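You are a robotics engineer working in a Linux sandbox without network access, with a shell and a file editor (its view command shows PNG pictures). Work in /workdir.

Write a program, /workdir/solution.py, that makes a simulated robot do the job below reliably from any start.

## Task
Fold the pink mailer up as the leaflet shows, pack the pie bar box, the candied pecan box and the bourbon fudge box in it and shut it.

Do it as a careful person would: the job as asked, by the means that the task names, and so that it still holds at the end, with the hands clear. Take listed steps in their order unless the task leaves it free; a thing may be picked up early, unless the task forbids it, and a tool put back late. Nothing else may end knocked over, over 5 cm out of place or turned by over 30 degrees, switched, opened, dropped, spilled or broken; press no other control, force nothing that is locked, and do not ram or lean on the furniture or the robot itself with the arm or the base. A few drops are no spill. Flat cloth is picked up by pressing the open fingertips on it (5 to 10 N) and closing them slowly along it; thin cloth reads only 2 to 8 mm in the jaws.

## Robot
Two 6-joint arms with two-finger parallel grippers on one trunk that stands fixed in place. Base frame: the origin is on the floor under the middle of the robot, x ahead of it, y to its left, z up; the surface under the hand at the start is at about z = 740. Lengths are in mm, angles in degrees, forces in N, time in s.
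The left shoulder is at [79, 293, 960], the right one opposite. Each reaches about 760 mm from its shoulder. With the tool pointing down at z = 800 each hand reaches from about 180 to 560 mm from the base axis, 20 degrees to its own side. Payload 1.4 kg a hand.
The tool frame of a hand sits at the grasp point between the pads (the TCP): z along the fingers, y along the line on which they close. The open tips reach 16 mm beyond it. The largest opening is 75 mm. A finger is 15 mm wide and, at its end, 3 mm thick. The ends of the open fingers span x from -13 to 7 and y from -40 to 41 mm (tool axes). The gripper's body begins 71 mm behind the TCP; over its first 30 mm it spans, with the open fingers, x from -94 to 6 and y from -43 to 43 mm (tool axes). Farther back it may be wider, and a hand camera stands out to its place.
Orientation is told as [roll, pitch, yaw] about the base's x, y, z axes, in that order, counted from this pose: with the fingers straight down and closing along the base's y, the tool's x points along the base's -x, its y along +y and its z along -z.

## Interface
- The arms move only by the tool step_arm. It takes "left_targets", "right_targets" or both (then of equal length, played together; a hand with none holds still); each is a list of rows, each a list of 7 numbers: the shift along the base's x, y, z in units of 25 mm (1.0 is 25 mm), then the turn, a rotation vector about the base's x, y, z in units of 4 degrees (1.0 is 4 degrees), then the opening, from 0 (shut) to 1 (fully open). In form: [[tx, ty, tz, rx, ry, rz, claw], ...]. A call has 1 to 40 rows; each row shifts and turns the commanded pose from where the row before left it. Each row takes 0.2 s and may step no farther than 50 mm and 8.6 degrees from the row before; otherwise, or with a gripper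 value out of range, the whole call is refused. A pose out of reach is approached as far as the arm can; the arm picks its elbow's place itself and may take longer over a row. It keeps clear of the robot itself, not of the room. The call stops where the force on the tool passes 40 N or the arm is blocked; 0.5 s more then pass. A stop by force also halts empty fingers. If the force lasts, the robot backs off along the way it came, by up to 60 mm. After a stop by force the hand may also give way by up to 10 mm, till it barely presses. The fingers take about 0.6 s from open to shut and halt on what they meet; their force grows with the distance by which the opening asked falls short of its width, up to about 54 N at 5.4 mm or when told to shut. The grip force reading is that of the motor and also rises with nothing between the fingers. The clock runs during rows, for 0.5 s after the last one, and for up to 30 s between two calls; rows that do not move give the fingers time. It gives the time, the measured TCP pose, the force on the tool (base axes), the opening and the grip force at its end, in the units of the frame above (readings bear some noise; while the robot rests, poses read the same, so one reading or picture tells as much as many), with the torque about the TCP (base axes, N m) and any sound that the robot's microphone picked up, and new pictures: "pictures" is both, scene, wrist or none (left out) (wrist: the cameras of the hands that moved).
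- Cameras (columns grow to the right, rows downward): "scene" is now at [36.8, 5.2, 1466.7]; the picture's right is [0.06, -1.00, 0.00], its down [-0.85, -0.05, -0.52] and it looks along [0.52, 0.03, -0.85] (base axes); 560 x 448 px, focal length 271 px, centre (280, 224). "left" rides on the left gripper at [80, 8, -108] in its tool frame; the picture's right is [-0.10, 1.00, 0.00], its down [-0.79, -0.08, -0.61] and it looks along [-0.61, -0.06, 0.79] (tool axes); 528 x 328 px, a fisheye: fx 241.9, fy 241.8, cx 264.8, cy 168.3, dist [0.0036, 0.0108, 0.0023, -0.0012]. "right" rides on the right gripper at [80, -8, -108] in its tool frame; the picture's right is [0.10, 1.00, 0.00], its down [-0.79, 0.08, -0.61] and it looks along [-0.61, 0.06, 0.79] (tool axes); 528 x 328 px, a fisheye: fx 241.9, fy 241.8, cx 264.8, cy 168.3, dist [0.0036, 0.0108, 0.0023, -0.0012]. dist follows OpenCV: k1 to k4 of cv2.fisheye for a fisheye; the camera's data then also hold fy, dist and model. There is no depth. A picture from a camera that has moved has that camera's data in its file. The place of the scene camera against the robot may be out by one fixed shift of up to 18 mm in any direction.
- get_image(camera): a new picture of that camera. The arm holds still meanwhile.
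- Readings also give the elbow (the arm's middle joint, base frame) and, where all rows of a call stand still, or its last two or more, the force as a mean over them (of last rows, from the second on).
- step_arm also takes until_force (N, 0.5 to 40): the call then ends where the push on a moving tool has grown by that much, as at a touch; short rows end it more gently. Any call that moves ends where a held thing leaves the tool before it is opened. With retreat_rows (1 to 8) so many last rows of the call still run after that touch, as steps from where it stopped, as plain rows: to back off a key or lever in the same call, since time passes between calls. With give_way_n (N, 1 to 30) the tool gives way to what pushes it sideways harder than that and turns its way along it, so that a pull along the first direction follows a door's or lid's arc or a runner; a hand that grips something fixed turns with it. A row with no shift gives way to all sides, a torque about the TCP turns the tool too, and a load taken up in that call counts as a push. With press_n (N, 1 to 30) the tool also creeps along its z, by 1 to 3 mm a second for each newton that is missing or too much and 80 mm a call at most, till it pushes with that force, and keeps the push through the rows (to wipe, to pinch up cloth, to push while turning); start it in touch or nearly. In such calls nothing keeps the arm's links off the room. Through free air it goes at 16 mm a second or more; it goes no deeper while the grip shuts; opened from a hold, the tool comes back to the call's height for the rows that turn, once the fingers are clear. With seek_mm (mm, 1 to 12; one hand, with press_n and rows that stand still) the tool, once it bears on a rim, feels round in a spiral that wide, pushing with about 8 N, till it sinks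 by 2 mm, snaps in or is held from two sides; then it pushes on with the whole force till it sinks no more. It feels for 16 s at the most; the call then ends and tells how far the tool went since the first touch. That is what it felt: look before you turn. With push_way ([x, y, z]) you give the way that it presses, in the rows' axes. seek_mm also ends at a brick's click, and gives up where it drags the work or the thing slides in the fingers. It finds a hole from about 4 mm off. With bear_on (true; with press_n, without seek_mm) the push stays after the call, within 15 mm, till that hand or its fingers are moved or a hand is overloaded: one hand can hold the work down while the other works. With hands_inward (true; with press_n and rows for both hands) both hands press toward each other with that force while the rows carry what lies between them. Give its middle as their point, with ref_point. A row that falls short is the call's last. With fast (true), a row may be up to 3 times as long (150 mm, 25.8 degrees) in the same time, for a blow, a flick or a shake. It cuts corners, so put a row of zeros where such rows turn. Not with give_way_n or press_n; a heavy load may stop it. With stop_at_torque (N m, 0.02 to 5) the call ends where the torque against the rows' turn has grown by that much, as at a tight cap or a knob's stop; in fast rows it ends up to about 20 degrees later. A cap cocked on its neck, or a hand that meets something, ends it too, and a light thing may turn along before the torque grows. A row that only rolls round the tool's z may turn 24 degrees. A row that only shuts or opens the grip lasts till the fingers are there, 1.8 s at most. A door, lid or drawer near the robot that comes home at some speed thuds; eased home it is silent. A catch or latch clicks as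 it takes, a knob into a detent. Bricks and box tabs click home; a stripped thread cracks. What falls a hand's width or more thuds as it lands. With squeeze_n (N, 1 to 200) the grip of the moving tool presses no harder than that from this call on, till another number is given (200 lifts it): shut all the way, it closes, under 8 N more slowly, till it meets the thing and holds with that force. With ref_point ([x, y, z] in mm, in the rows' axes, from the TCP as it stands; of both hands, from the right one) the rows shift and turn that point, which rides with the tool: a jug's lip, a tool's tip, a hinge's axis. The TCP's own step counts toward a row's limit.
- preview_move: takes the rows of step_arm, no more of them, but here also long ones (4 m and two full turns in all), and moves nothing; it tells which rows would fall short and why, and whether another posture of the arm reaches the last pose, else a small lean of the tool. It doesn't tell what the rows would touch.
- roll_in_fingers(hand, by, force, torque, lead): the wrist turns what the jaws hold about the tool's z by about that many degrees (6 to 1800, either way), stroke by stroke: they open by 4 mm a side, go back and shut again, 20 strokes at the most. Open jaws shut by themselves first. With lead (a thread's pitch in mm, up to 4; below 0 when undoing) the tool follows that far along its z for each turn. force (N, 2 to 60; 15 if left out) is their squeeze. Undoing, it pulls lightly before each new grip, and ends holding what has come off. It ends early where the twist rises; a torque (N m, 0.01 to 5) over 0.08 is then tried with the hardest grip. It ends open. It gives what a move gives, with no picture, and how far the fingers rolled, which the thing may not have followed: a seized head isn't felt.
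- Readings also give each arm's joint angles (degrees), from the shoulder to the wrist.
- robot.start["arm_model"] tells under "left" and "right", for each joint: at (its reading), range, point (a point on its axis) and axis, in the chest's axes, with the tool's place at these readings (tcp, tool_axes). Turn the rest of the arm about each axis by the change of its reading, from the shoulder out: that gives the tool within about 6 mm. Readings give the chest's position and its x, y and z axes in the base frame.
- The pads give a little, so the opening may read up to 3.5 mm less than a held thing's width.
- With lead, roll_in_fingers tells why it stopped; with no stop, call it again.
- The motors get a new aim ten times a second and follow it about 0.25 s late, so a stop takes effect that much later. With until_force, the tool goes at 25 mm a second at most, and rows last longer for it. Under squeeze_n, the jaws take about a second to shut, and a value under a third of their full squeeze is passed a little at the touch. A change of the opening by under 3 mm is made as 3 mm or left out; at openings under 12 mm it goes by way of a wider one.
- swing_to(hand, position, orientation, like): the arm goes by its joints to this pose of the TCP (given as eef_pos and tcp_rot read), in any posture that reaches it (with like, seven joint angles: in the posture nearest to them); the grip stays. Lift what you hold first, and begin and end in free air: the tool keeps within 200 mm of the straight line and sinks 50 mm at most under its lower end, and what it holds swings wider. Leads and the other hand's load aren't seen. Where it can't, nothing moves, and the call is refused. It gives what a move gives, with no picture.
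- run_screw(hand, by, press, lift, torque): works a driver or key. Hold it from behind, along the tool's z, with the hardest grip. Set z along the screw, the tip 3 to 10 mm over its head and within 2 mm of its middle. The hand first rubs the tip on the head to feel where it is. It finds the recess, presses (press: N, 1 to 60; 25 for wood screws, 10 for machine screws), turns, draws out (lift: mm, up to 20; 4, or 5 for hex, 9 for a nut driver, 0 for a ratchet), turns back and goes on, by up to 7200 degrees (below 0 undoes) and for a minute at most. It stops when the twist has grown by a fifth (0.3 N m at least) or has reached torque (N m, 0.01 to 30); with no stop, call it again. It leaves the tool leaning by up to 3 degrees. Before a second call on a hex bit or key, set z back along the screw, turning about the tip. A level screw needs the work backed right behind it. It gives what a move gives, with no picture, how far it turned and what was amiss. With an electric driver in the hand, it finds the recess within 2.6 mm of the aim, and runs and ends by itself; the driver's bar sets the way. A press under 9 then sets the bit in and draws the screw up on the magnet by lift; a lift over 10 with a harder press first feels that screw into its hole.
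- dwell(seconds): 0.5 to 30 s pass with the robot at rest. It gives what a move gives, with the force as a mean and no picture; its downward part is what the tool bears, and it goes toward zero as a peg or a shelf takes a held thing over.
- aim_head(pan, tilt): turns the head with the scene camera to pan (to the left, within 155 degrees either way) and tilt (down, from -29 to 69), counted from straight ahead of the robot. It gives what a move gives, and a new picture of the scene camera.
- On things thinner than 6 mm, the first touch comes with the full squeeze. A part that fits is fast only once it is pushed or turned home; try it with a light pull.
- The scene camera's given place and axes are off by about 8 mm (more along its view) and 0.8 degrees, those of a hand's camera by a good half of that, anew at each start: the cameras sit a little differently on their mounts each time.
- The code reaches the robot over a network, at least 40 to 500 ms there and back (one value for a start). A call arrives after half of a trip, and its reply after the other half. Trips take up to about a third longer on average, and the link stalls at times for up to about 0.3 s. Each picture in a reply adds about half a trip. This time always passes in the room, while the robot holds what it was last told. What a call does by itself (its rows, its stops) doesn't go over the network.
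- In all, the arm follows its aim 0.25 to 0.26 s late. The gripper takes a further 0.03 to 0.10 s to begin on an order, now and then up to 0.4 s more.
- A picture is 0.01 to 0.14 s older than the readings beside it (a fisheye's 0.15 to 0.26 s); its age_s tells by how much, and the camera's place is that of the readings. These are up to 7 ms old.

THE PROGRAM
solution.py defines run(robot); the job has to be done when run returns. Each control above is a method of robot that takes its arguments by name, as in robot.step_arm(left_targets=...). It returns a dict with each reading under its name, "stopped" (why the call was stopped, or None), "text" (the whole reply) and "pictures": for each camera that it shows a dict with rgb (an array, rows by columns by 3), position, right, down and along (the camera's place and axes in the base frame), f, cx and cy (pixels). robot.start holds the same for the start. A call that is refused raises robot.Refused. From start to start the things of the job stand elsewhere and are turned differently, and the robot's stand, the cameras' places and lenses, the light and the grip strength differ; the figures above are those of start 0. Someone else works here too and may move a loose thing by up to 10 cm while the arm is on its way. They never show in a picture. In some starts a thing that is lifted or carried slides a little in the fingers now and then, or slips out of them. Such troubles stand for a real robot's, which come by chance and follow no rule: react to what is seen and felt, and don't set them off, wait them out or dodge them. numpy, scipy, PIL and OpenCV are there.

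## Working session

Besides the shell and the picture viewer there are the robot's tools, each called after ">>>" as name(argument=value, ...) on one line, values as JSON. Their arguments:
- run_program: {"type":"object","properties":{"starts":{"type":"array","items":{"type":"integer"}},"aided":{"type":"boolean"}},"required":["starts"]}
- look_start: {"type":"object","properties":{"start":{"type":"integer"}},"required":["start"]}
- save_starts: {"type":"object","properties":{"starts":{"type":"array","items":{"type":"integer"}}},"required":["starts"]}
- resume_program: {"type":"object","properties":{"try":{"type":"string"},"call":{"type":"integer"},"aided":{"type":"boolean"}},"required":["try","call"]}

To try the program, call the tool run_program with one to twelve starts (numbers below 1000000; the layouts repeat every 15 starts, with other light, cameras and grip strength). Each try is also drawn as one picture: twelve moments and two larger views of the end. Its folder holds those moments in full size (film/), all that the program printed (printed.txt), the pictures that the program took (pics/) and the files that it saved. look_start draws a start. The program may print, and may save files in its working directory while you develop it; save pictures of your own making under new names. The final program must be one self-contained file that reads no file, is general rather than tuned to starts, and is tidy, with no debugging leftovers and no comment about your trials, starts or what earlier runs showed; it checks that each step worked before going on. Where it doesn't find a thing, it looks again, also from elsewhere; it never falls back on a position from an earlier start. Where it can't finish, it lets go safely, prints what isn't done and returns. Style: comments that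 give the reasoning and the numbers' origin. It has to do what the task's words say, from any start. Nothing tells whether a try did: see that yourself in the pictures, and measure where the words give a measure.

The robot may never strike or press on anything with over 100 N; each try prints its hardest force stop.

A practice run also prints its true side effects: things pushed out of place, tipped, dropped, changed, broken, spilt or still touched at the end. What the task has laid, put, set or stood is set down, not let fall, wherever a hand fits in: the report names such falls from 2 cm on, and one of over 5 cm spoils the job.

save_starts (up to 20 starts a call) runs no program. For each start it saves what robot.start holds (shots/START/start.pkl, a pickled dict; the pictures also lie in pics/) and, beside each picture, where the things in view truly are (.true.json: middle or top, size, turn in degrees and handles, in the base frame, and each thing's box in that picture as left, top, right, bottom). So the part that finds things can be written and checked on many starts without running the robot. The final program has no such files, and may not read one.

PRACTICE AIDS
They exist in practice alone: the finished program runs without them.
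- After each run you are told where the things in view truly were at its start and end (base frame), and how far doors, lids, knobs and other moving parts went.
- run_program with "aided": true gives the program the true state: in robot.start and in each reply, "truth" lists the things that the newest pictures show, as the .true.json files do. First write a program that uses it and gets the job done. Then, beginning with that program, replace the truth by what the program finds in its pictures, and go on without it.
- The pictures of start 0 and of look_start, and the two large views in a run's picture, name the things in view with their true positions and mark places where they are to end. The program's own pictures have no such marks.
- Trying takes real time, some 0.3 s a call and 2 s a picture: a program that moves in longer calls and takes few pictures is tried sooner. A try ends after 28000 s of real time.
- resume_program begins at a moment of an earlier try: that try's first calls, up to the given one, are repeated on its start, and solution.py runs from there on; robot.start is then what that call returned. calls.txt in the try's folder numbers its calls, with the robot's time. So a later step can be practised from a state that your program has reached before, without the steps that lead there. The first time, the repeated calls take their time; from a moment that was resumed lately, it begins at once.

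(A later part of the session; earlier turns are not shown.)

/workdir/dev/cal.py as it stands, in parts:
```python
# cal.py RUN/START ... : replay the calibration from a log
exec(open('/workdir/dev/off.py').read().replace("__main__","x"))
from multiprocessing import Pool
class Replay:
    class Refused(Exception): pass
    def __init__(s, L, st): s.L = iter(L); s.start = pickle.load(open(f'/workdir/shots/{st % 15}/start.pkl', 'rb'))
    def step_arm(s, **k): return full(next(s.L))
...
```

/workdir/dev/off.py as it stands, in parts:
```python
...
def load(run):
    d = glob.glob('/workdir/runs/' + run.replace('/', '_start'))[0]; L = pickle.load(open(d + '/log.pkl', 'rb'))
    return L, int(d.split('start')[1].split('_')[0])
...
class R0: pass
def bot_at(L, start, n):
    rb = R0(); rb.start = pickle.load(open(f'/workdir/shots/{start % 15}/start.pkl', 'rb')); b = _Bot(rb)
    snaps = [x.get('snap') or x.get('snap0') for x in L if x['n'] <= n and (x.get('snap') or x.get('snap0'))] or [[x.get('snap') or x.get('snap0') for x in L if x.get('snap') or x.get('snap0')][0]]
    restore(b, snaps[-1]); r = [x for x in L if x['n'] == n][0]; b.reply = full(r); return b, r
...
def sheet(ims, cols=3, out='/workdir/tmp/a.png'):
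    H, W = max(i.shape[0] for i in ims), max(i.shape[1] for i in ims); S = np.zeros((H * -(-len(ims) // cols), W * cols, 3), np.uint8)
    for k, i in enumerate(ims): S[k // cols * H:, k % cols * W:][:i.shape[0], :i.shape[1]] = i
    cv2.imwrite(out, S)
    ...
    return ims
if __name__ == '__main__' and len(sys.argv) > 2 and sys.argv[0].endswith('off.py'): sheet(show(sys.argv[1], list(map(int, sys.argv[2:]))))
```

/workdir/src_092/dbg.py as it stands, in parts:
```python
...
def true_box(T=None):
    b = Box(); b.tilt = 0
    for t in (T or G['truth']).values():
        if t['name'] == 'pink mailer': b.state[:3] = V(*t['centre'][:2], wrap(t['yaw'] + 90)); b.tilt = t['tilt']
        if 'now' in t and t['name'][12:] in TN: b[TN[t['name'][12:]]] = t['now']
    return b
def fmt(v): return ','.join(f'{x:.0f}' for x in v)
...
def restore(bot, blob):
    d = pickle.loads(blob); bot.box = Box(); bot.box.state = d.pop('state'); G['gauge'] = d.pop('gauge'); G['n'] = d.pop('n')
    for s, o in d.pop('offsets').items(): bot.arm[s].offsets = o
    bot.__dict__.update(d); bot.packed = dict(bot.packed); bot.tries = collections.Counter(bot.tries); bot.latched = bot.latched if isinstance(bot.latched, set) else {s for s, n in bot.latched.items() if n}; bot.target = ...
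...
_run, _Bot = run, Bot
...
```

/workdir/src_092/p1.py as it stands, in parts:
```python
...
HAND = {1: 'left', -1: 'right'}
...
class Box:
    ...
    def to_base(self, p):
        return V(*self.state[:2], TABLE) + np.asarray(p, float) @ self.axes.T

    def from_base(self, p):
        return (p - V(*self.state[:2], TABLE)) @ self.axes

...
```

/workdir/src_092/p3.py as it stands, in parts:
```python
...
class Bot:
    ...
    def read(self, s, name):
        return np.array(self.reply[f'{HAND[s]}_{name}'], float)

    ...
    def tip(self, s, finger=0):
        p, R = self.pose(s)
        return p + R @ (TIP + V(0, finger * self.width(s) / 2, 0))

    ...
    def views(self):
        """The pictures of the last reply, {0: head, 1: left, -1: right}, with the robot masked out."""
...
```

```bash
cd /workdir && grep  "^==" runs/092_start221/trace.txt | cut -c1-200; sed -n '/^1[67][0-9] /p;/^18[0-9] /p' runs/092_start221/trace.txt | cut -c1-200
```

```text
== 31 park['bourbon fudge'] M[459,104,45]  | m0.99 e[0,0,0]
== 36 drag[] M[383,-16,31]  | m0.97 e[-2,2,-0]
== 42 drag[] M[364,13,-26]  | m0.95 e[-1,3,-0]
== 47 drag[] M[387,32,-74]  | m0.97 e[-1,1,0]
== 53 drag[] M[401,36,-88]  | m0.97 e[-2,1,-0]
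== 65 prise_lid M[401,36,-88] li5 | m0.96 e[-3,0,-0]
== 70 drag[] M[407,37,-89]t1 li5 | m0.96 e[-2,1,0]
== 84 crease_tuck M[406,36,-89] li6 tu56 | m0.95 e[-2,1,0]
== 93 crease_front M[407,38,-89] fr16 li6 tu56 | m0.95 e[-3,1,0]
== 109 raise_walls M[407,90,-86] fr94 ba68 tu45 Lfe-36 Rfe-36 | m0.84 e[-0,1,0]
== 118 carry[] M[425,28,-14] fr94 ba68 tu45 Lfe-36 Rfe-36 | m0.79 e[-1,2,0] Rbe-18
== 126 carry[] M[437,6,1] fr94 ba68 tu45 Lfe-36 Rfe-36 | m0.82 e[-2,2,0] Rbe-16
== 137 fold_ear[1, -1] M[443,-1,-1] fr94 ba68 tu45 Lfe89 Rfe-37 | m0.82 e[-2,2,0] Rbe-14
== 146 fold_ear[1, 1] M[447,3,-1] fr94 ba68 tu45 Lfe89 Rfe-37 | m0.87 e[-2,0,0] Rbe-13
== 157 fold_ear[-1, -1] M[452,10,1] fr94 ba68 tu45 Lfe89 Lbe77 Rfe89 | m0.87 e[-3,3,0] Rbe-7
== 166 fold_ear[-1, 1] M[454,9,1] fr94 ba68 tu45 Lfe89 Lbe77 Rfe88 Rbe80 | m0.89 e[-3,2,0]
== 173 crease_side[-1] M[454,10,2] fr94 ba68 tu45 Lfe89 Lbe77 Rfe87 Rbe79 Rou21 | m0.87 e[-2,2,0]
== 197 roll_side[-1] FAILED M[463,24,6] fr94 ba68 tu45 Lfe88 Lbe77 Rfe88 Rbe80 Rou51 Rto18 Rin50 | m0.78 e[-0,1,0] Lfe-91 Rbe+7 Rou-6 Rto+100 Rin+20
== 205 carry[] M[435,11,2] fr94 ba68 tu45 Lfe88 Lbe77 Rfe88 Rbe80 Rou51 Rto18 Rin50 | m0.77 e[-0,1,0] Lfe-87 Rou-8 Rto+101 Rin+20
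== 215 fold_ear[1, -1] M[454,11,8] fr94 ba68 tu45 Lfe93 Lbe77 Rfe88 Rbe80 Rou52 Rto18 Rin50 | m0.76 e[-3,0,-1] Rou-8 Rto+101 Rin+20
== 223 carry[] M[433,8,2] fr94 ba68 tu45 Lfe93 Lbe77 Rfe88 Rbe81 Rou51 Rto18 Rin50 | m0.79 e[-3,2,-0] Rbe-48 Rou-9 Rto+100 Rin+20
== 236 roll_side[-1] FAILED M[433,6,2] fr94 ba68 tu45 Lfe93 Lbe77 Rfe88 Rbe81 Rou49 Rto18 Rin50 | m0.83 e[-2,2,0] Rou-6 Rto+44 Rin-36
== 260 roll_side[-1] FAILED M[443,18,6] fr94 ba68 tu45 Lfe93 Lbe77 Rfe88 Rbe81 Rou52 Rto18 Rin51 | m0.81 e[-1,1,0] Lfe-91 Rfe-12 Rou-7 Rto+94 Rin+26
== 270 fold_ear[1, -1] M[461,20,12] fr94 ba68 tu45 Lfe95 Lbe77 Rfe88 Rbe81 Rou52 Rto18 Rin51 | m0.82 e[-2,1,0] Lfe-10 Rfe-12 Rou-8 Rto+94 Rin+26
== 278 carry[] M[435,9,2] fr94 ba68 tu45 Lfe95 Lbe77 Rfe88 Rbe82 Rou52 Rto18 Rin51 | m0.79 e[-3,1,0] Lfe-10 Rfe-12 Rbe-51 Rou-9 Rto+94 Rin+26
== 302 roll_side[-1] FAILED M[440,21,7] fr94 ba68 tu45 Lfe95 Lbe77 Rfe89 Rbe82 Rou52 Rto18 Rin51 | m0.83 e[-0,1,-0] Lfe-93 Rto+102 Rin+20
== 312 fold_ear[1, -1] M[460,26,12] fr94 ba68 tu45 Lfe98 Lbe77 Rfe88 Rbe82 Rou52 Rto18 Rin51 | m0.83 e[-2,-0,-1] Lfe-14 Rto+101 Rin+19
== 320 carry[] M[435,9,2] fr94 ba68 tu45 Lfe98 Lbe77 Rfe88 Rbe82 Rou52 Rto18 Rin51 | m0.84 e[-2,2,0] Lfe-13 Rto+102 Rin+20
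== 344 roll_side[-1] FAILED M[445,21,6] fr94 ba68 tu45 Lfe98 Lbe77 Rfe89 Rbe82 Rou52 Rto18 Rin52 | m0.81 e[-0,0,-0] Lfe-98 Rbe+7 Rto+99 Rin+18
== 354 fold_ear[1, -1] M[463,22,10] fr94 ba68 tu45 Lfe100 Lbe77 Rfe88 Rbe82 Rou52 Rto18 Rin52 | m0.81 e[-3,0,-0] Lfe-15 Rou-8 Rto+99 Rin+18
== 362 carry[] M[434,9,2] fr94 ba68 tu45 Lfe100 Lbe77 Rfe88 Rbe82 Rou52 Rto18 Rin52 | m0.80 e[-2,2,-0] Lfe-15 Rbe-49 Rou-9 Rto+99 Rin+19
== 386 roll_side[-1] FAILED M[440,23,6] fr94 ba68 tu45 Lfe99 Lbe76 Rfe89 Rbe82 Rou52 Rto18 Rin52 | m0.82 e[-0,1,0] Lfe-98 Rou-6 Rto+100 Rin+18
== 396 fold_ear[1, -1] M[448,23,8] fr94 ba68 tu45 Lfe100 Lbe76 Rfe89 Rbe82 Rou52 Rto18 Rin52 | m0.76 e[-2,-1,-0] Lfe-15 Rou-9 Rto+100 Rin+18
== 404 carry[] M[435,9,2] fr94 ba68 tu45 Lfe100 Lbe76 Rfe88 Rbe82 Rou52 Rto18 Rin52 | m0.79 e[-2,2,0] Lfe-15 Rou-9 Rto+100 Rin+18
160 hold:1182 l[4,21,6]F[-5,2,6]w0
161 hold:1184 l[1,23,2]F[-1,0,19]w0
162 fold_ear:1371 r[107,-143,14]F[-5,0,1]w0
163 fold_ear:1373 r[55,-61,30]F[-3,-1,2]w0
164 fold_ear:1376 r[0,-199,109]F[-4,1,2]w0
165 leave_floor:1209 l[-42,150,161]F[2,-1,-1]w0
166 survey:852 l[-67,254,220]F[-3,-2,-2]w0 r[-63,-254,219]F[2,-0,-1]w0 M[454,9,1] Lfe89 Lbe77 Rfe88 Rbe80
166 scan M[447,3,0] ba56 Rbe82
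166 scan M[447,3,0] ba56 Rbe82
167 seize:1110 r[-77,-55,119]F[-3,-4,-1]w40
168 seize:1111 r[-69,-54,42]F[-0,-0,2]w40
169 seize:1112 r[-68,-54,42]F[0,-1,2]w2
170 crease_side:1393 r[-67,-114,75]F[0,1,-0]w2
171 crease_side:1394 r[-67,-53,42]F[-3,-3,2]w2
172 let_go:1120 r[-76,-52,120]F[-0,-0,-2]w40
173 survey:852 l[-63,254,220]F[0,-0,-1]w0 r[-69,-255,220]F[1,0,-0]w0 M[454,10,2] Lfe89 Lbe77 Rfe87 Rbe79 Rou21
173 scan M[447,4,1] Rou21
173 scan M[447,4,1] Rou21
174 seize:1110 l[-76,109,96]F[-2,0,1]w40
175 seize:1111 l[-71,50,45]F[-1,1,2]w40
176 seize:1112 l[-71,48,45]F[-1,2,1]w2
177 hold_front:1220 l[-64,51,43]F[0,-1,9]w2
178 right_back_wall:1407 r[61,-107,60]F[-3,-2,1]w34
179 right_back_wall:1408 r[62,-104,60]F[1,1,2]w2
180 right_back_wall:1409 r[25,-103,43]F[2,-0,4]w3
181 right_back_wall:1411 r[-3,-106,119]F[4,2,-0]w34
182 roll_side:1439 r[-7,-214,16]F[-0,-0,-0]w0
183 roll_side:1441 r[-6,-115,74]F[0,-2,2]w36
184 roll_side:1446 r[-6,-96,67]F[1,-7,2]w37
185 roll_side:1447 r[-4,-87,53]F[-3,-15,16]w40
186 roll_side:1449 r[1,-76,52]F[-3,-12,9]w49
187 roll_side:1450 l[-51,59,44]F[0,5,4]w3 r[34,-63,60]F[-2,-4,10]w42 stopped in row 9 (right hand): the force on the tool passed its limit at 41 N (the readings are from after the stop); th
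188 withdraw:877 r[38,-64,64]F[-0,-2,1]w49 right hand out of reach, approached as far as the arm can: row 1 (row 1: the arm can't take that pose from this posture;
189 withdraw:878 r[-60,-88,118]F[2,1,-2]w49
```

```bash
cd /workdir && for s in 221 220 218; do echo $s; awk '/== .* crease_front/{f=1} f{print} /== .* raise_walls/{exit}' runs/092_start$s/trace.txt | cut -c1-150; done
```

```text
221
== 93 crease_front M[407,38,-89] fr16 li6 tu56 | m0.95 e[-3,1,0]
94 raise_walls:1322 l[-139,23,69]F[0,-1,1]w44 r[61,-15,69]F[0,-4,1]w0
95 hold:1181 r[11,-6,24]F[2,-2,2]w0
96 hold:1182 r[9,-6,5]F[2,1,6]w0
97 hold:1184 r[10,-9,2]F[6,2,21]w0
98 raise_walls:1325 l[-104,21,25]F[-0,2,-2]w44
99 raise_walls:1326 l[-24,22,35]F[-5,-1,12]w0
100 raise_walls:1327 l[-20,21,20]F[-1,-0,13]w0
101 raise_walls:1328 l[-23,22,23]F[1,1,6]w0
102 raise_walls:1330 r[319,-0,59]F[-2,-2,1]w0
103 raise_walls:1333 r[245,-1,4]F[1,2,-2]w0
104 raise_walls:1334 r[80,-2,88]F[4,-1,1]w0
105 raise_walls:1335 r[28,-4,27]F[7,0,14]w0
106 raise_walls:1337 l[-222,6,100]F[1,-3,0]w0
107 raise_walls:1339 r[36,-13,3]F[2,-2,4]w0
108 raise_walls:1340 r[158,0,103]F[1,-1,-1]w0
109 survey:852 l[-175,-9,219]F[-0,1,-1]w0 r[334,-35,218]F[-0,2,1]w0 M[407,90,-86] fr94 ba68 tu45 Lfe-36 Rfe-36
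109 scan M[402,82,-87] fr92 ba70 tu48
109 scan M[402,82,-87] fr92 ba70 tu48
== 109 raise_walls M[407,90,-86] fr94 ba68 tu45 Lfe-36 Rfe-36 | m0.84 e[-0,1,0]
220
== 88 crease_front M[404,31,-90] fr16 li6 tu54 | m0.91 e[-1,-1,0]
89 raise_walls:1322 l[-136,24,67]F[1,-3,1]w44 r[62,-16,72]F[1,-2,2]w0
90 hold:1181 r[10,-8,25]F[2,-3,1]w0
91 hold:1182 r[8,-8,6]F[4,-2,9]w0
92 hold:1184 r[9,-10,3]F[7,-0,24]w0
93 raise_walls:1325 l[-103,23,26]F[-1,2,-1]w44
94 raise_walls:1326 l[-20,24,34]F[-4,-0,11]w0
95 raise_walls:1327 l[-17,22,21]F[0,1,14]w0
96 raise_walls:1328 l[-20,24,22]F[2,2,6]w0
97 raise_walls:1330 r[321,-2,60]F[-2,-2,1]w0
98 raise_walls:1333 r[246,-4,5]F[-0,-0,-1]w0
99 raise_walls:1334 r[80,-1,90]F[4,-2,0]w0
100 raise_walls:1335 r[28,-2,30]F[10,-1,17]w0
101 raise_walls:1337 l[-220,5,100]F[2,-2,-0]w0
102 raise_walls:1339 r[17,-3,20]F[6,1,24]w0
103 raise_walls:1340 r[155,0,102]F[-2,-1,-1]w0
104 survey:852 l[-209,-14,219]F[-1,3,1]w0 r[299,-9,219]F[0,3,1]w0 M[405,45,-90] fr94 ba89 tu43 Lfe-35 Lbe-18 Rfe-35 Rbe-18
104 scan M[395,42,-90] fr98 ba84 li6 tu48
104 scan M[395,44,-90] fr98 ba84 li6 tu48
== 104 raise_walls M[405,45,-90] fr94 ba89 tu43 Lfe-35 Lbe-18 Rfe-35 Rbe-18 | m0.90 e[-0,-1,0]
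218
== 131 crease_front M[404,23,-91] fr16 li7 tu55 | m0.92 e[-1,-1,-0] tu+14
132 raise_walls:1322 l[-138,22,69]F[-0,-0,2]w44 r[61,-17,72]F[1,-2,2]w0
133 hold:1181 r[10,-6,27]F[1,-2,3]w0
134 hold:1182 r[10,-6,6]F[3,-3,5]w0
135 hold:1184 r[12,-8,3]F[3,1,18]w0
136 raise_walls:1325 l[-104,21,28]F[-1,1,-1]w44
137 raise_walls:1326 l[-23,20,34]F[-3,-1,9]w0
138 raise_walls:1327 l[-19,19,25]F[-0,1,16]w0
139 raise_walls:1328 l[-22,20,25]F[0,4,8]w0
140 raise_walls:1330 r[319,-3,60]F[-1,-1,0]w0
141 raise_walls:1333 r[246,-0,7]F[3,2,-2]w0
142 raise_walls:1334 r[80,-0,91]F[3,1,0]w0
143 raise_walls:1335 r[25,-2,33]F[9,-2,17]w0
144 raise_walls:1337 l[-223,3,102]F[1,-2,-0]w0
145 raise_walls:1339 r[16,-2,20]F[2,1,19]w0
146 raise_walls:1340 r[156,1,105]F[-0,-1,-2]w0
147 survey:852 l[-218,-21,221]F[1,0,0]w0 r[292,-26,219]F[-1,1,-0]w0 M[405,32,-90] fr90 ba92 tu44 Lfe-23 Lbe-25 Rfe-23 Rbe-25
147 scan M[405,36,-89] fr92 ba91 tu48
147 scan M[405,36,-89] fr92 ba91 tu48
== 147 raise_walls M[405,32,-90] fr90 ba92 tu44 Lfe-23 Lbe-25 Rfe-23 Rbe-25 | m0.81 e[-1,-0,-0] Lfe-9
```

```bash
cd /workdir && for d in runs/09[12]_start*; do echo -n "${d#runs/} "; grep -E "^== [0-9]+ (crease_front|raise_walls)" $d/trace.txt | sed -E 's/== [0-9]+ //; s/\| m.*//' | awk '{printf "%s ", $2}'; awk '/== .* raise_walls/{f=1} f&&/scan/{next} f{exit}' $d/trace.txt; grep -B3 -E "^== [0-9]+ raise_walls" $d/trace.txt | grep scan | tail -1 | cut -c1-80; done; cat dev/pics.py
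```

```text
091_start107 M[406,33,-89] M[407,51,-88] 125 scan M[409,51,-87] fr98 ba91 li-7 tu42
091_start108 M[411,28,-90] M[412,38,-89] 134 scan M[411,44,-89] fr98 ba84 li7 tu42
091_start116 M[406,35,-89] M[406,42,-89] 107 scan M[402,36,-91] fr98 ba91 tu49
091_start128 M[396,4,-86] M[396,8,-86] 130 scan M[396,15,-85] fr84 ba105 li-14 tu48
091_start202 091_start207 M[398,24,-90] M[398,43,-88] 114 scan M[399,50,-88] fr98 ba84 li6 tu42
091_start208 M[422,40,-90] M[422,46,-90] 117 scan M[415,41,-91] fr92 ba91 tu48
091_start211 M[405,43,-89] M[404,53,-88] 100 scan M[396,58,-88] fr92 ba90 tu42
091_start212 M[396,29,-89] M[396,42,-88] 130 scan M[397,43,-88] fr98 ba84 li7 tu48
091_start213 M[410,22,-91] M[410,36,-90] 110 scan M[408,42,-89] fr92 ba84 li6 tu35
091_start214 M[413,24,-90] M[413,42,-88] 105 scan M[408,47,-89] fr98 ba84 li6 tu35
092_start202 M[402,40,-88] M[403,51,-87] 123 scan M[397,49,-87] fr98 ba91 tu42
092_start207 M[401,26,-90] M[402,47,-89] 115 scan M[405,51,-89] fr92 ba84 li6 tu42
092_start208 M[418,41,-90] M[419,48,-90] 116 scan M[412,45,-92] fr98 ba91 tu49
092_start211 M[406,34,-90] M[407,49,-88] 104 scan M[400,53,-87] fr92 ba90 tu42
092_start215 M[407,29,-91] M[406,40,-90] 100 scan M[399,44,-88] fr91 ba90 tu48 Lfe-30 Lbe-16 Rfe-33 Rbe-9
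092_start216 M[409,36,-88] M[409,40,-88] 130 scan M[403,36,-89] fr92 ba98 li-7 tu49
092_start217 M[414,33,-88] M[414,39,-88] 103 scan M[409,39,-89] fr92 ba91 li7 tu28
092_start218 M[404,23,-91] M[405,32,-90] 147 scan M[405,36,-89] fr92 ba91 tu48
092_start219 M[404,34,-88] M[406,54,-87] 124 scan M[401,56,-87] fr98 ba84 li6 tu42
092_start220 M[404,31,-90] M[405,45,-90] 104 scan M[395,44,-90] fr98 ba84 li6 tu48
092_start221 M[407,38,-89] M[407,90,-86] 109 scan M[402,82,-87] fr92 ba70 tu48
092_start222 M[395,24,-90] M[396,33,-89] 123 scan M[396,40,-89] fr91 ba91 li7 tu35
# pics.py RUN/START cam first last [cols] [scale]: sheet of a try's own pictures
import sys,glob,cv2,numpy as np,os
d='runs/'+sys.argv[1].replace('/','_start'); cams=sys.argv[2].split(',')
P=[p for p in sorted(glob.glob(d+'/pics/*.png')) if os.path.basename(p)[4:-4] in cams and int(sys.argv[3])<=int(os.path.basename(p)[:3])<=int(sys.argv[4])]
c=int(sys.argv[5]) if len(sys.argv)>5 else 4; f=float(sys.argv[6]) if len(sys.argv)>6 else .7
T=[]
for p in P:
    a=cv2.imread(p); a=cv2.resize(a,(int(528*f),int(a.shape[0]*528/a.shape[1]*f)),interpolation=cv2.INTER_AREA); cv2.putText(a,os.path.basename(p)[:5],(4,18),0,.6,(0,255,255),2); T.append(a)
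h=max(t.shape[0] for t in T); T=[np.pad(t,((0,h-t.shape[0]),(0,0),(0,0))) for t in T]
while len(T)%c: T.append(T[0]*0)
cv2.imwrite('tmp/a.png',np.vstack([np.hstack(T[i:i+c]) for i in range(0,len(T),c)])); print(len(P))
```

```bash
cd /workdir && cat dev/off.py; cat > dev/rw.py <<'E'
exec(open('/workdir/dev/off.py').read().replace("__main__","x"))
for run in sys.argv[1:]:
    L, st = load(run)
    I = [i for i, r in enumerate(L) if r['tag'].startswith('raise_walls')]
    if not I: continue
    snap = [x['snap'] for x in L[:I[0]] if 'snap' in x][-1]; rb = R0(); rb.start = pickle.load(open(f'/workdir/shots/{st % 15}/start.pkl', 'rb')); b = _Bot(rb); restore(b, snap)
    t0 = true_box(L[I[0]]['T']); nxt = next(r for r in L[I[-1]:] if r.get('pictures')); t1 = true_box(nxt['T'])
    o = f"{run} slid {fmt(t0.from_base(t1.to_base((0,0,0)))[:2])} ba{t1['back']:.0f} "
    for i in I[4:-1]:
        b.reply = L[i]; o += f" | {L[i]['tag'][-2:]} l{fmt(b.box.from_base(b.tip(1)))[:]}"
        if i in I[7:]: o += f" F{fmt((b.read(1,'ft_force')@b.box.axes)[::2])} r{fmt(b.box.from_base(b.tip(-1))[::2])}"
    print(o)
E
python3 dev/rw.py $(ls -d runs/09[12]_start* | sed 's#runs/##; s#_start#/#') | sed -E 's/ l-2[0-9][0-9],[-0-9]+,[0-9]+ F[-0-9]+,[-0-9]+//g' | cut -c1-220
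```

```text
# offline helpers for logs of the new program
import pickle, glob, sys, json
exec(''.join(open(f'/workdir/src/{n}.py').read() for n in ('p1','p2','p3','p4','p5','p6','dbg')))
np.set_printoptions(precision=1, suppress=True, linewidth=200)
def load(run):
    d = glob.glob('/workdir/runs/' + run.replace('/', '_start'))[0]; L = pickle.load(open(d + '/log.pkl', 'rb'))
    return L, int(d.split('start')[1].split('_')[0])
def full(r): return {**r, 'pictures': {k: {**p, 'rgb': cv2.imdecode(p['rgb'], 1)[..., ::-1]} for k, p in r['pictures'].items()}}
class R0: pass
def bot_at(L, start, n):
    rb = R0(); rb.start = pickle.load(open(f'/workdir/shots/{start % 15}/start.pkl', 'rb')); b = _Bot(rb)
    snaps = [x.get('snap') or x.get('snap0') for x in L if x['n'] <= n and (x.get('snap') or x.get('snap0'))] or [[x.get('snap') or x.get('snap0') for x in L if x.get('snap') or x.get('snap0')][0]]
    restore(b, snaps[-1]); r = [x for x in L if x['n'] == n][0]; b.reply = full(r); return b, r
def draw(view, box, rgb, f=1., goods=()):
    im = cv2.resize(np.ascontiguousarray(rgb[..., ::-1]), None, fx=f, fy=f, interpolation=cv2.INTER_CUBIC)
    im[cv2.resize(view.hidden, None, fx=f, fy=f) > 0, 0] = 170
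    X, uv, n, K, inner = visible_edges(view, *box.frames())
    for p, b in zip(uv, inner): cv2.circle(im, tuple(np.round((p + .5) * f - .5).astype(int)), 1, (255, 255, 0) if b else (0, 255, 0), -1)
    for P in goods: cv2.polylines(im, [cv2.convexHull(np.round((view.project(P) + .5) * f - .5).astype(np.int32))], True, (255, 0, 0))
    return im
def sheet(ims, cols=3, out='/workdir/tmp/a.png'):
    H, W = max(i.shape[0] for i in ims), max(i.shape[1] for i in ims); S = np.zeros((H * -(-len(ims) // cols), W * cols, 3), np.uint8)
    for k, i in enumerate(ims): S[k // cols * H:, k % cols * W:][:i.shape[0], :i.shape[1]] = i
    cv2.imwrite(out, S)
def show(run, calls, f=1.):
    L, st = load(run); ims = []
    for n in calls:
        b, r = bot_at(L, st, n)
        for s, v in b.views().items():
            im = draw(v, b.box, b.reply['pictures'][HAND.get(s, 'scene')]['rgb'], f * (1 if s else 1.5))
            im = cv2.rotate(im, cv2.ROTATE_180) if s else im[int(130 * f):int(458 * f), int(156 * f):int(684 * f)].copy()
            cv2.putText(im, f'{st}/{n}', (4, 16), 0, .55, (0, 255, 255), 2); ims.append(im)
    return ims
if __name__ == '__main__' and len(sys.argv) > 2 and sys.argv[0].endswith('off.py'): sheet(show(sys.argv[1], list(map(int, sys.argv[2:]))))
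091/107 slid -18,1 ba87  | 25 l-19,22,22 | 27 l-20,21,21 | 30 l-21,21,21 | 31 l-23,20,20 F0,6 r81,89 | 32 l-24,20,20 F-0,6 r29,30 | 34 r22,31 | 36 r18,22
091/108 slid -10,1 ba89  | 25 l-20,23,21 | 27 l-22,23,20 | 30 l-22,23,20 | 31 l-23,22,19 F0,6 r80,92 | 32 l-24,22,19 F0,7 r25,33 | 34 r21,32 | 36 r17,21
091/116 slid -7,0 ba92  | 25 l-20,22,23 | 27 l-21,21,23 | 30 l-21,21,22 | 31 l-24,20,21 F-0,5 r77,90 | 32 l-24,20,21 F1,7 r18,36 | 34 r16,34 | 36 r11,23
091/128 slid -4,0 ba96  | 25 l-20,23,26 | 27 l-22,23,24 | 29 l-22,23,24 | 30 l-22,23,23 F1,7 r247,7 | 31 l-23,21,23 F1,8 r79,91 | 32 l-24,22,23 F-0,7 r19,37 | 34 r16,34 | 36 r11,21
091/207 slid -19,0 ba88  | 25 l-20,25,23 | 27 l-21,24,22 | 30 l-21,24,22 | 31 l-23,22,20 F0,6 r80,90 | 32 l-23,22,20 F1,7 r27,31 | 34 r21,30 | 36 r17,21
091/208 slid -6,0 ba92  | 25 l-20,23,23 | 27 l-22,23,22 | 30 l-23,23,22 | 31 l-25,22,20 F0,6 r78,90 | 32 l-26,22,20 F1,5 r16,38 | 34 r14,36 | 36 r9,24
091/211 slid -10,-1 ba90  | 25 l-23,24,22 | 27 l-24,24,21 | 29 l-24,24,21 | 30 l-25,24,21 F1,6 r246,6 | 31 l-27,22,20 F0,6 r79,91 | 32 l-27,22,20 F-1,6 r24,32 | 34 r20,32 | 36 r15,20
091/212 slid -13,0 ba90  | 25 l-20,22,22 | 27 l-21,22,20 | 29 l-21,22,20 | 30 l-21,22,20 F2,7 r245,6 | 31 l-23,22,19 F-0,7 r79,91 | 32 l-24,22,19 F1,6 r26,33 | 34 r20,32 | 36 r16,22
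091/213 slid -14,-0 ba88  | 25 l-20,24,22 | 27 l-22,23,21 | 30 l-22,23,21 | 31 l-24,22,20 F0,6 r78,88 | 32 l-24,22,20 F0,6 r27,29 | 34 r21,29 | 36 r17,20
091/214 slid -18,0 ba88  | 25 l-22,24,22 | 27 l-23,23,21 | 30 l-24,23,21 | 31 l-26,21,19 F1,7 r77,88 | 32 l-26,21,19 F-0,7 r24,31 | 34 r18,30 | 36 r14,21
092/202 slid -11,1 ba90  | 28 l-22,22,21 | 30 l-23,21,20 | 33 l-23,21,20 | 34 l-24,20,19 F0,6 r81,92 | 35 l-25,20,19 F0,7 r24,33 | 37 r20,32 | 39 r16,22
092/207 slid -21,1 ba87  | 28 l-20,23,24 | 30 l-21,22,22 | 33 l-21,21,22 | 34 l-24,20,20 F-0,6 r80,89 | 35 l-24,20,20 F0,6 r29,29 | 37 r23,28 | 39 r19,20
092/208 slid -7,1 ba92  | 28 l-20,22,22 | 30 l-22,22,21 | 33 l-22,21,21 | 34 l-25,20,20 F-0,7 r78,91 | 35 l-25,21,19 F1,5 r16,38 | 37 r14,36 | 39 r9,23
092/211 slid -15,1 ba89  | 28 l-20,23,23 | 30 l-22,23,21 | 33 l-22,23,21 | 34 l-24,22,20 F-0,8 r77,91 | 35 l-24,22,20 F-0,7 r22,33 | 37 r18,32 | 39 r13,21
092/215 slid -11,-1 ba89  | 28 l-22,23,22 | 30 l-23,22,21 | 32 l-23,22,21 | 33 l-24,22,21 F1,6 r245,6 | 34 l-26,21,20 F-0,6 r78,90 | 35 l-26,21,20 F0,7 r25,31 | 37 r21,31 | 39 r17,20
092/216 slid -4,0 ba94  | 28 l-21,22,22 | 30 l-22,22,21 | 33 l-23,22,21 | 34 l-24,21,19 F1,7 r78,93 | 35 l-24,21,19 F0,6 r12,40 | 37 r9,38 | 39 r5,24
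092/217 slid -6,0 ba93  | 28 l-21,23,22 | 30 l-23,22,21 | 33 l-23,22,21 | 34 l-25,22,19 F1,7 r79,89 | 35 l-25,22,19 F1,6 r17,37 | 37 r14,34 | 39 r9,22
092/218 slid -9,1 ba92  | 28 l-22,20,25 | 30 l-25,20,24 | 33 l-25,20,24 | 34 l-26,20,23 F-1,7 r80,91 | 35 l-26,20,23 F-0,7 r25,33 | 37 r20,32 | 39 r16,20
092/219 slid -20,3 ba88  | 28 l-21,24,22 | 30 l-23,23,21 | 32 l-23,23,21 | 33 l-23,23,21 F1,6 r244,9 | 34 l-26,21,19 F-1,7 r81,91 | 35 l-26,22,19 F0,6 r28,30 | 37 r21,30 | 39 r17,21
092/220 slid -14,1 ba89  | 28 l-20,24,22 | 30 l-22,23,20 | 33 l-22,23,20 | 34 l-24,23,19 F1,6 r80,90 | 35 l-24,23,19 F1,6 r28,30 | 37 r21,29 | 39 r17,20
092/221 slid -52,1 ba68  | 28 l-22,22,23 | 30 l-25,21,21 | 33 l-25,21,21 | 34 l-26,21,20 F-1,6 r80,88 | 35 l-27,21,20 F1,4 r28,27 | 37 r24,24 | 39 r35,3
092/222 slid -9,1 ba95  | 28 l-21,23,21 | 30 l-23,23,19 | 32 l-23,23,19 | 33 l-23,23,19 F0,7 r245,7 | 34 l-23,22,19 F1,6 r79,91 | 35 l-23,22,19 F1,5 r23,36 | 37 r16,34 | 39 r12,22
```

```bash
cd /workdir && ./mk "CHEAT=False; FILM=('raise_walls',); SPLIT=('raise_walls',); STOP=lambda b: b.box['back']>45" 092/221 93 && tail -c 200 solution.py | head -c 100; ls runs | tail -3
```

```text
0JQCeuhUIUYeG/nfMO6sGF3z97GCUBws8CQNzTeIxC+Oo/XVOveVbu5D/ke8UHA9DsP2XDFF4Dt96/BLwqrjrb7T9LRbXj6fDwP5092_start220
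092_start221
092_start222
```

>>> resume_program(try="092_start221", call=93, aided=true)

```text
start 221: the program ran to its end; ended at 359 s after 45 calls; force stops 0; side effects: none; picture: runs/093_start221/film.png
truly, at the start (base frame, mm): pink mailer middle [459.0, 104.0, 741.0], turned -45.0 degrees; pie bar box middle [402.0, 491.0, 750.0], turned 166.0 degrees; pink mailer inside top [462.0, 106.0, 743.0], turned -45.0 degrees; candied pecan box middle [571.0, 464.0, 750.0], turned 81.0 degrees; bourbon fudge box middle [499.0, -405.0, 750.0], turned 1.0 degrees; pink mailer front wall middle [392.0, 36.0, 741.0], turned to 0.0 degrees (shut 90.0, open 0.0); pink mailer left front ear middle [302.0, 128.0, 741.0], turned to -0.0 degrees (shut 90.0, open 0.0); pink mailer right front ear middle [483.0, -54.0, 741.0], turned to -0.0 degrees (shut 90.0, open 0.0); pink mailer left outer wall middle [364.0, 199.0, 741.0], turned to 0.0 degrees (shut 90.0, open 0.0); pink mailer left wall top middle [339.0, 224.0, 741.0], turned to 0.0 degrees (shut 90.0, open 0.0); pink mailer right outer wall middle [554.0, 8.0, 741.0], turned to 0.0 degrees (shut 90.0, open 0.0); pink mailer left inner wall middle [315.0, 248.0, 741.0], turned to 0.0 degrees (shut 90.0, open 0.0); pink mailer right wall top middle [579.0, -17.0, 741.0], turned to 0.0 degrees (shut 90.0, open 0.0); pink mailer back wall middle [527.0, 171.0, 741.0], turned to -0.0 degrees (shut 90.0, open 0.0); pink mailer right inner wall middle [603.0, -41.0, 741.0], turned to 0.0 degrees (shut 90.0, open 0.0); pink mailer left back ear middle [435.0, 261.0, 741.0], turned to 0.0 degrees (shut 90.0, open 0.0)
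truly, at the end (base frame, mm): pink mailer middle [404.0, 75.0, 741.0], turned -178.0 degrees; pie bar box middle [402.0, 491.0, 750.0], turned 166.0 degrees; pink mailer inside top [404.0, 71.0, 743.0], turned -178.0 degrees; candied pecan box middle [571.0, 464.0, 750.0], turned 81.0 degrees; bourbon fudge box middle [397.0, -405.0, 750.0], turned 91.0 degrees; pink mailer front wall middle [402.0, 136.0, 773.0], turned to 94.7 degrees (shut 90.0, open 0.0); pink mailer tuck flap middle [407.0, -11.0, 949.0], turned to 44.4 degrees (shut 90.0, open 0.0); pink mailer right front ear middle [279.0, 150.0, 773.0], turned to -36.8 degrees (shut 90.0, open 0.0); pink mailer lid middle [407.0, -14.0, 864.0], turned to 0.8 degrees (shut 90.0, open 0.0); pink mailer left front ear middle [525.0, 157.0, 773.0], turned to -36.8 degrees (shut 90.0, open 0.0); pink mailer right lid wing middle [292.0, -18.0, 866.0], turned to 0.1 degrees (shut 90.0, open 0.0); pink mailer left lid wing middle [523.0, -11.0, 866.0], turned to 0.2 degrees (shut 90.0, open 0.0); pink mailer right outer wall middle [269.0, 71.0, 741.0], turned to -0.0 degrees (shut 90.0, open 0.0); pink mailer back wall middle [407.0, 4.0, 772.0], turned to 77.9 degrees (shut 90.0, open 0.0); pink mailer left outer wall middle [539.0, 79.0, 741.0], turned to 0.0 degrees (shut 90.0, open 0.0); pink mailer right wall top middle [235.0, 70.0, 742.0], turned to 0.2 degrees (shut 90.0, open 0.0)
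truly, parts that move: pink mailer front wall turns from 90 (shut) to 0 (open) degrees: 0 at the start, -0.1 to 159.3 on the way, 94.7 at the end; pink mailer left front ear turns from 90 (shut) to 0 (open) degrees: -0 at the start, -68.2 to 0.2 on the way, -36.8 at the end; pink mailer right front ear turns from 90 (shut) to 0 (open) degrees: -0 at the start, -68.2 to 0.2 on the way, -36.8 at the end; pink mailer left outer wall turns from 90 (shut) to 0 (open) degrees: 0 at the start, 0 to 0.8 on the way, 0 at the end; pink mailer left wall top turns from 90 (shut) to 0 (open) degrees: 0 at the start, 0 to 0.2 on the way, 0.1 at the end; pink mailer right outer wall turns from 90 (shut) to 0 (open) degrees: 0 at the start, 0 to 0.8 on the way, -0 at the end; pink mailer left inner wall turns from 90 (shut) to 0 (open) degrees: 0 at the start, 0 to 0 on the way, 0 at the end; pink mailer right wall top turns from 90 (shut) to 0 (open) degrees: 0 at the start, 0 to 0.3 on the way, 0.2 at the end
```

```bash
cd /workdir && cut -c1-130 runs/093_start221/trace.txt | sed -E 's/ (L|R)(fe|be)-?[0-9]+//g; s/raise_walls://'
```

```text
94 survey:852 l[-227,-20,218]F[0,2,-1]w0 r[285,-18,218]F[-0,2,0]w0 M[407,38,-89] fr16 li6 tu56
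94 scan M[400,30,-90] fr14 li7 tu56 Lin2
94 scan M[400,30,-90] fr14 li7 tu56 Lin2
== 94  M[407,38,-89] fr16 li6 tu56 | m0.97 e[-3,1,0]
95 1322 l[-138,24,68]F[-0,1,0]w44 r[61,-17,67]F[2,-2,1]w0
96 hold:1181 r[10,-9,23]F[1,-1,1]w0
97 hold:1182 r[10,-9,5]F[3,-2,8]w0
98 hold:1184 r[11,-12,2]F[5,2,21]w0
99 1325 l[-104,24,27]F[-0,1,1]w44
100 1326 l[-94,19,38]F[-1,-1,-2]w44 M[407,39,-89] fr30 li7
101 1326 l[-88,20,47]F[-2,4,-4]w44 M[407,39,-89] fr40 li7
102 1326 l[-81,20,52]F[-3,0,-6]w44 M[407,39,-89] fr48 li7
103 1326 l[-72,20,57]F[-6,1,-4]w44 M[407,39,-89] fr60 li7
104 1326 l[-58,20,61]F[-4,-1,-3]w44 M[407,39,-89] fr78 li7
105 1326 l[-46,20,62]F[-6,-4,0]w44 M[407,39,-89] fr92 li7
106 1326 l[-34,19,58]F[-5,-2,4]w44 M[407,39,-89] fr108 li7
107 1326 l[-34,19,46]F[-4,-2,5]w22 M[407,39,-89] fr121 li7
108 1326 l[-29,21,39]F[-1,0,5]w0 M[407,39,-89] fr136 li7
109 1326 l[-24,20,33]F[-5,0,11]w0 M[407,39,-89] fr143 li7
110 1327 l[-20,19,19]F[1,0,14]w0 M[407,39,-89] fr158 li7
111 1328 l[-23,25,22]F[2,2,5]w0
112 1330 r[10,-13,7]F[0,2,1]w0 M[407,40,-89] fr157 li7
113 1330 r[61,-7,68]F[-1,3,-2]w0 M[407,40,-89] fr158 li7
114 1330 r[292,-4,109]F[0,-0,1]w0 M[407,40,-89] fr158 li7 tu56
115 1330 r[323,-3,57]F[1,0,-0]w0 M[407,40,-89] fr158 li7 tu56
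116 1332
117 1333 r[246,0,7]F[1,1,-2]w0
118 1334 r[237,-1,7]F[4,1,-1]w0 M[407,43,-89] fr158 li10 tu56
119 1334 r[232,-0,31]F[2,3,-3]w0 M[407,43,-89] fr158 ba5 li14 tu56
120 1334 r[221,-1,63]F[-0,-1,-1]w0 M[407,43,-89] fr158 ba11 li19 tu56
121 1334 r[205,-1,92]F[3,3,-3]w0 M[407,43,-89]t1 fr159 ba17 li23 tu56
122 1334 r[184,-2,119]F[1,-2,-0]w0 M[407,43,-89]t1 fr159 ba28 li24 tu56
123 1334 r[159,-2,139]F[2,0,-3]w0 M[407,43,-89] fr159 ba40 li24 tu56
124 1334 r[137,-3,133]F[1,1,1]w0 M[407,43,-89] fr158 ba47 li24 tu56
125 1334 r[115,-4,120]F[3,1,-0]w0 M[407,43,-89] fr158 ba55 li22 tu56
126 1334 r[98,-4,104]F[3,1,-1]w0 M[407,43,-89] fr158 ba63 li20 tu56
127 1334 r[84,-4,89]F[3,-1,2]w0 M[407,43,-89] fr158 ba72 li17 tu56
128 1335 r[67,-3,80]F[4,-1,1]w0 M[407,43,-89] fr158 ba84 li14 tu56
129 1335 r[57,-3,67]F[5,-2,1]w0 M[407,43,-89] fr159 ba94 li12 tu56
130 1335 r[49,-3,54]F[2,-1,3]w0 M[407,43,-89] fr159 ba104 li11 tu56
131 1335 r[49,-5,44]F[6,-3,2]w0 M[407,43,-89] fr159 ba106 li11 tu56
132 1335 r[42,-4,38]F[6,-2,4]w0 M[407,43,-89] fr159 ba118 li9 tu56
133 1335 r[36,-4,34]F[6,-1,8]w0 M[407,43,-89] fr159 ba127 li-2 tu51
134 1335 r[31,-5,30]F[8,-1,14]w0 M[407,43,-89] fr158 ba136 li-13 tu45
135 1337 l[-222,5,99]F[2,-3,-0]w0
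136 1339 r[50,-8,13]F[4,0,16]w0 M[405,59,-87] fr95 ba137 tu44
137 1340 r[158,-0,105]F[-0,1,-2]w0
138 survey:852 l[-188,-12,220]F[-1,1,-1]w0 r[320,-18,221]F[-0,2,0]w0 M[404,75,-88] fr95 ba78 tu44
138 scan M[400,66,-90] fr92 ba84 li-7 tu42
138 scan M[400,66,-90] fr92 ba84 li-7 tu42
== 138 raise_walls M[404,75,-88] fr95 ba78 tu44 | m0.86 e[-0,1,-0]
```

```bash
cd /workdir && cat > dev/gv.py <<'E'
# gv.py RUN/START calls... : pictures of these calls with the true goods
exec(open('/workdir/dev/off.py').read().replace("__main__","x"))
L, st = load(sys.argv[1]); ims = []
for n in map(int, sys.argv[2:]):
    b, r = bot_at(L, st, n)
    for s, v in b.views().items():
        im = np.ascontiguousarray(b.reply['pictures'][HAND.get(s, 'scene')]['rgb'][..., ::-1]).copy()
        c = cv2.findContours(v.hidden, cv2.RETR_LIST, cv2.CHAIN_APPROX_NONE)[0]; cv2.drawContours(im, c, -1, (255, 120, 0), 1)
        cv2.putText(im, f'{st}/{n}', (4, 16), 0, .55, (0, 255, 255), 2); ims.append(im)
sheet(ims)
E
python3 dev/gv.py 092/222 299 314 326 330 334 347
```

```text
(no output)
```

View /workdir/tmp/a.png

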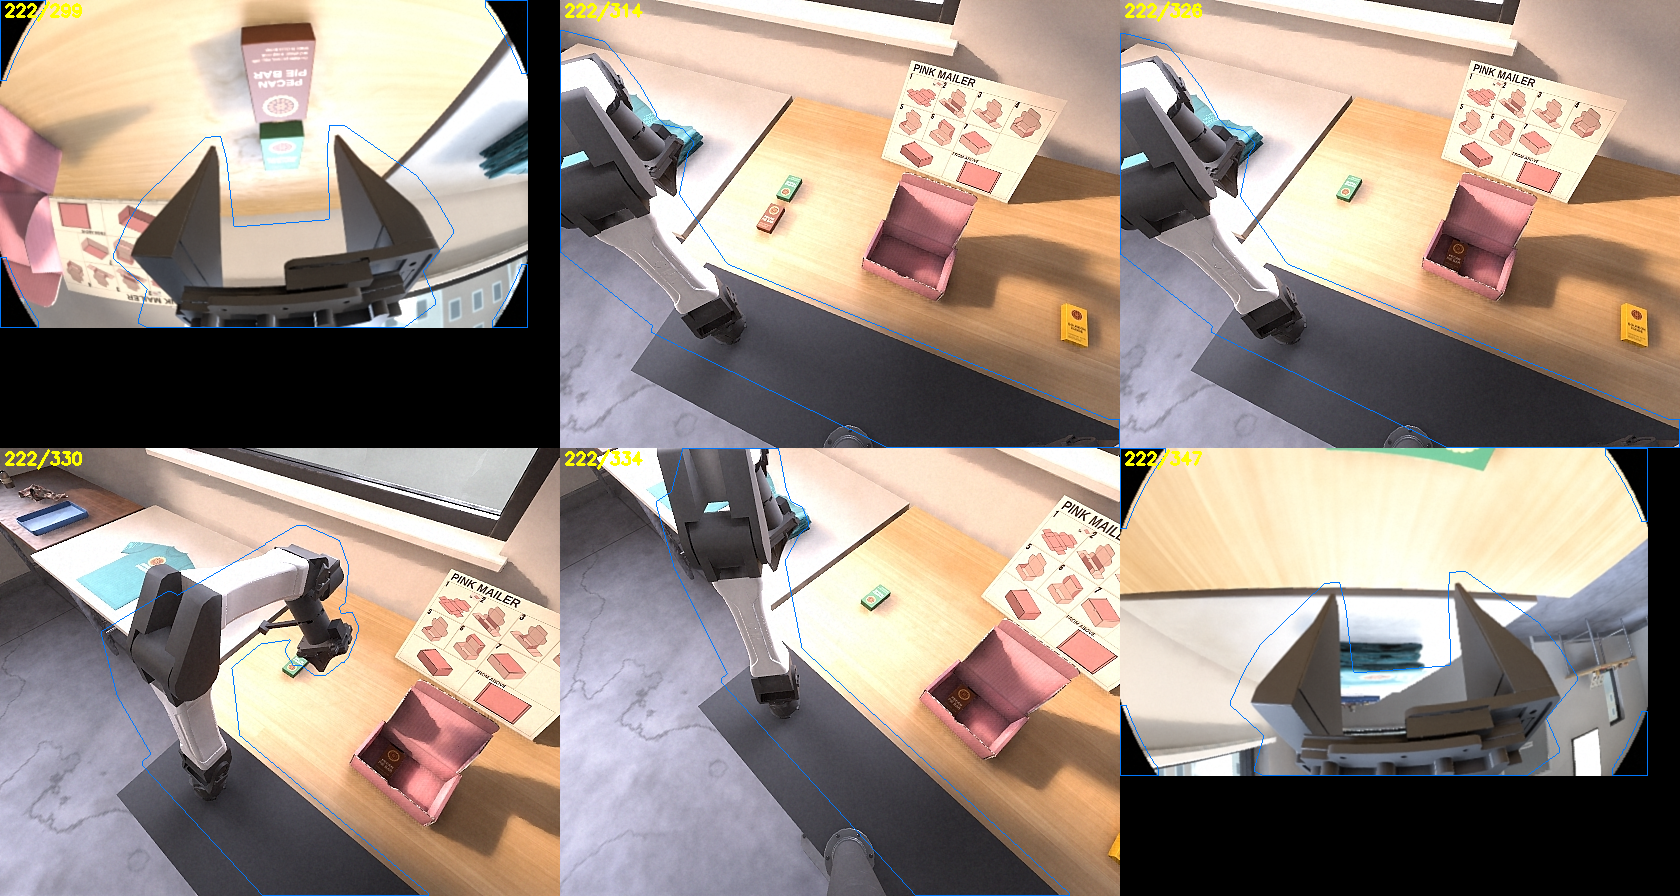

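```bash
cd /workdir && sed -n '/^29[5-9] /,/^349 /p' runs/092_start222/trace.txt | grep -v "scan\|^==" | cut -c1-110
```

```text
295 locate_goods:896 l[-174,527,210]F[-2,-3,-2]w0 r[-96,-547,210]F[-2,3,-1]w0
296 locate_goods:899 M[387,-5,-5] 
297 locate_goods:899 M[387,-5,-5] 
298 locate_goods:899 M[387,-5,-5] 
-- 298 goods pie [384,408,2]e[5,-0,2] can [507,414,180]e[6,6,1] bou [380,-414,0]e[6,6,1]
299 pick:962 l[-49,404,71]F[-1,1,2]w72 M[387,-5,-5] fr90 ba89 li-24 Lwi95 Lou90 Lto83 Lin97
  FAILED 299 pack['pie bar'] FAILED the pie bar box is not where it was
300 withdraw:877 l[-49,403,70]F[1,1,-0]w75
301 withdraw:878 l[-103,398,165]F[1,-1,-1]w75
302 withdraw:882 l[-25,255,220]F[-3,-1,-1]w0
303 survey:852 l[-24,255,221]F[-2,-1,-2]w0 r[15,-254,220]F[1,-1,2]w0 M[387,-5,-5] ba89 li-24 tu43 Lwi95 Lou90 
303   packed pie T[-44,411,10,5]t0 can T[78,421,10,4]t0 bou T[24,-413,10,4]t0
304 locate_goods:896 l[-175,527,211]F[-2,-3,-1]w0 r[-95,-549,211]F[-3,2,-2]w0
305 locate_goods:899 M[387,-5,-5] 
306 locate_goods:899 M[387,-5,-5] 
307 locate_goods:899 M[387,-5,-5] 
-- 307 goods pie [381,406,-7]e[2,-2,-7] can [508,414,184]e[8,6,5] bou [380,-414,0]e[5,5,1]
308 pick:962 l[-52,404,72]F[-0,-0,2]w72 M[387,-5,-5] fr90 ba89 li-24 Lwi95 Lou90 Lto83 Lin97
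309 rake:949 r[339,-103,48]F[3,1,-1]w20 right hand out of reach, approached as far as the arm can: row 28 (row
  ! 309 rake:949 right hand out of reach, approached as far as the arm can: row 28 (row 28: the arm is stretch
310 rake:951 r[351,-99,64]F[-4,-1,8]w20 right hand out of reach, approached as far as the arm can: row 1 (row 
  ! 310 rake:951 right hand out of reach, approached as far as the arm can: row 1 (row 1: the arm is stretched
311 survey:852 l[-24,255,220]F[-3,-1,-1]w0 r[8,-258,208]F[2,1,-0]w0 M[387,-5,-5] ba89 li-24 tu43 Lwi95 Lou90 L
312 survey:860
313 locate_goods:896 l[-177,527,212]F[-2,-4,-2]w0 r[-93,-549,210]F[-3,2,-2]w0
314 locate_goods:899 M[387,-5,-5] 
315 locate_goods:899 M[387,-5,-5] 
316 locate_goods:899 M[387,-5,-5] 
-- 316 goods pie [382,407,2]e[3,-1,2] can [507,414,176]e[6,6,-3] bou [380,-414,0]e[6,6,1]
317 pick:962 l[-52,403,71]F[0,-1,2]w72 M[387,-5,-5] fr90 ba89 li-24 Lwi95 Lou90 Lto83 Lin97
318 pick:974 l[-53,401,11]F[-1,-0,2]w72
319 pick:975 l[-52,403,11]F[-0,-1,-0]w45
320 pick:976 l[-54,402,45]F[-0,-0,-3]w45
321 pack:1554 l[-15,33,44]F[-2,1,2]w45
322 lower:993 l[-13,31,15]F[-0,-0,2]w45 r[-93,-550,210]F[-0,1,0]w0 stopped in row 8 (left hand): the force on 
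  ! 322 lower:993 stopped in row 8 (left hand): the force on the tool changed by as much as was asked; the com
323 pack:1569 l[-56,200,153]F[2,-3,-1]w53
324 survey:852 l[-25,254,219]F[-2,-1,-1]w0 r[15,-255,220]F[-4,1,-2]w0 M[387,-5,-5] fr90 li-24 tu43 Lwi95 Lou90
324   packed pie T[-1,33,13,0]t0[0,32,0] can T[78,421,10,4]t0 bou T[24,-413,10,4]t0
325 locate_goods:896 l[-179,524,209]F[-1,-2,-0]w0 r[-95,-551,211]F[-1,1,0]w0
326 locate_goods:899 M[387,-5,-5] 
327 locate_goods:899 M[387,-5,-5] 
328 locate_goods:899 M[387,-5,-5] 
329 locate_goods:896 l[-30,252,219]F[-3,-1,-2]w0 r[12,-257,220]F[-2,1,-1]w0
330 locate_goods:899 M[387,-5,-5] fr90 li-24 tu43 Lwi95 Lou90 Lto83 Lin97 Rwi96 Rou90 Rto84 Rin96
331 locate_goods:899 M[387,-5,-5] fr90 li-24 tu43 Lwi95 Lou90 Lto83 Lin97 Rwi96 Rou90 Rto84 Rin96
332 locate_goods:899 M[387,-5,-5] fr90 li-24 tu43 Lwi95 Lou90 Lto83 Lin97 Rwi96 Rou90 Rto84 Rin96
333 locate_goods:896 l[-179,524,210]F[-2,-3,-2]w0 r[-94,-551,210]F[-3,4,-1]w0
334 locate_goods:899 M[387,-5,-5] 
335 locate_goods:899 M[387,-5,-5] 
336 locate_goods:899 M[387,-5,-5] 
-- 336 goods can NONE bou [382,-412,2]e[7,7,3]
  FAILED 336 pack['candied pecan'] FAILED the candied pecan box is not to be seen
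337 survey:852 l[-26,254,219]F[-2,-1,-1]w0 r[13,-255,219]F[-2,1,-1]w0 M[387,-5,-5] fr90 li-24 tu43 Lwi95 Lou90
338 survey:860
338   packed pie T[-1,33,13,0]t0[0,32,0] can T[78,421,10,4]t0 bou T[24,-413,10,4]t0
339 locate_goods:896 l[-176,525,209]F[-1,-3,-1]w0 r[-96,-550,210]F[-3,2,-1]w0
340 locate_goods:899 M[387,-5,-5] 
341 locate_goods:899 M[387,-5,-5] 
342 locate_goods:899 M[387,-5,-5] 
343 locate_goods:896 l[-27,251,219]F[1,1,1]w0 r[12,-257,220]F[0,1,2]w0
344 locate_goods:899 M[387,-5,-5] fr90 li-24 tu43 Lwi95 Lou90 Lto83 Lin97 Rwi96 Rou90 Rto84 Rin96
345 locate_goods:899 M[387,-5,-5] fr90 li-24 tu43 Lwi95 Lou90 Lto83 Lin97 Rwi96 Rou90 Rto84 Rin96
346 locate_goods:899 M[387,-5,-5] fr90 li-24 tu43 Lwi95 Lou90 Lto83 Lin97 Rwi96 Rou90 Rto84 Rin96
-- 346 goods can [501,514,104]e[0,106,-75] bou [381,-413,0]e[6,6,1]
347 pick:962 l[76,507,70]F[-1,0,2]w72 M[387,-5,-5] fr90 ba89 li-24 tu43 Lwi95 Lto83 Rwi96 Rou90 Rto84 Rin96
  FAILED 347 pack['candied pecan'] FAILED the candied pecan box is not where it was
348 withdraw:877 l[77,504,69]F[-0,0,0]w75
349 withdraw:878 l[94,452,166]F[-6,-1,-2]w75
```

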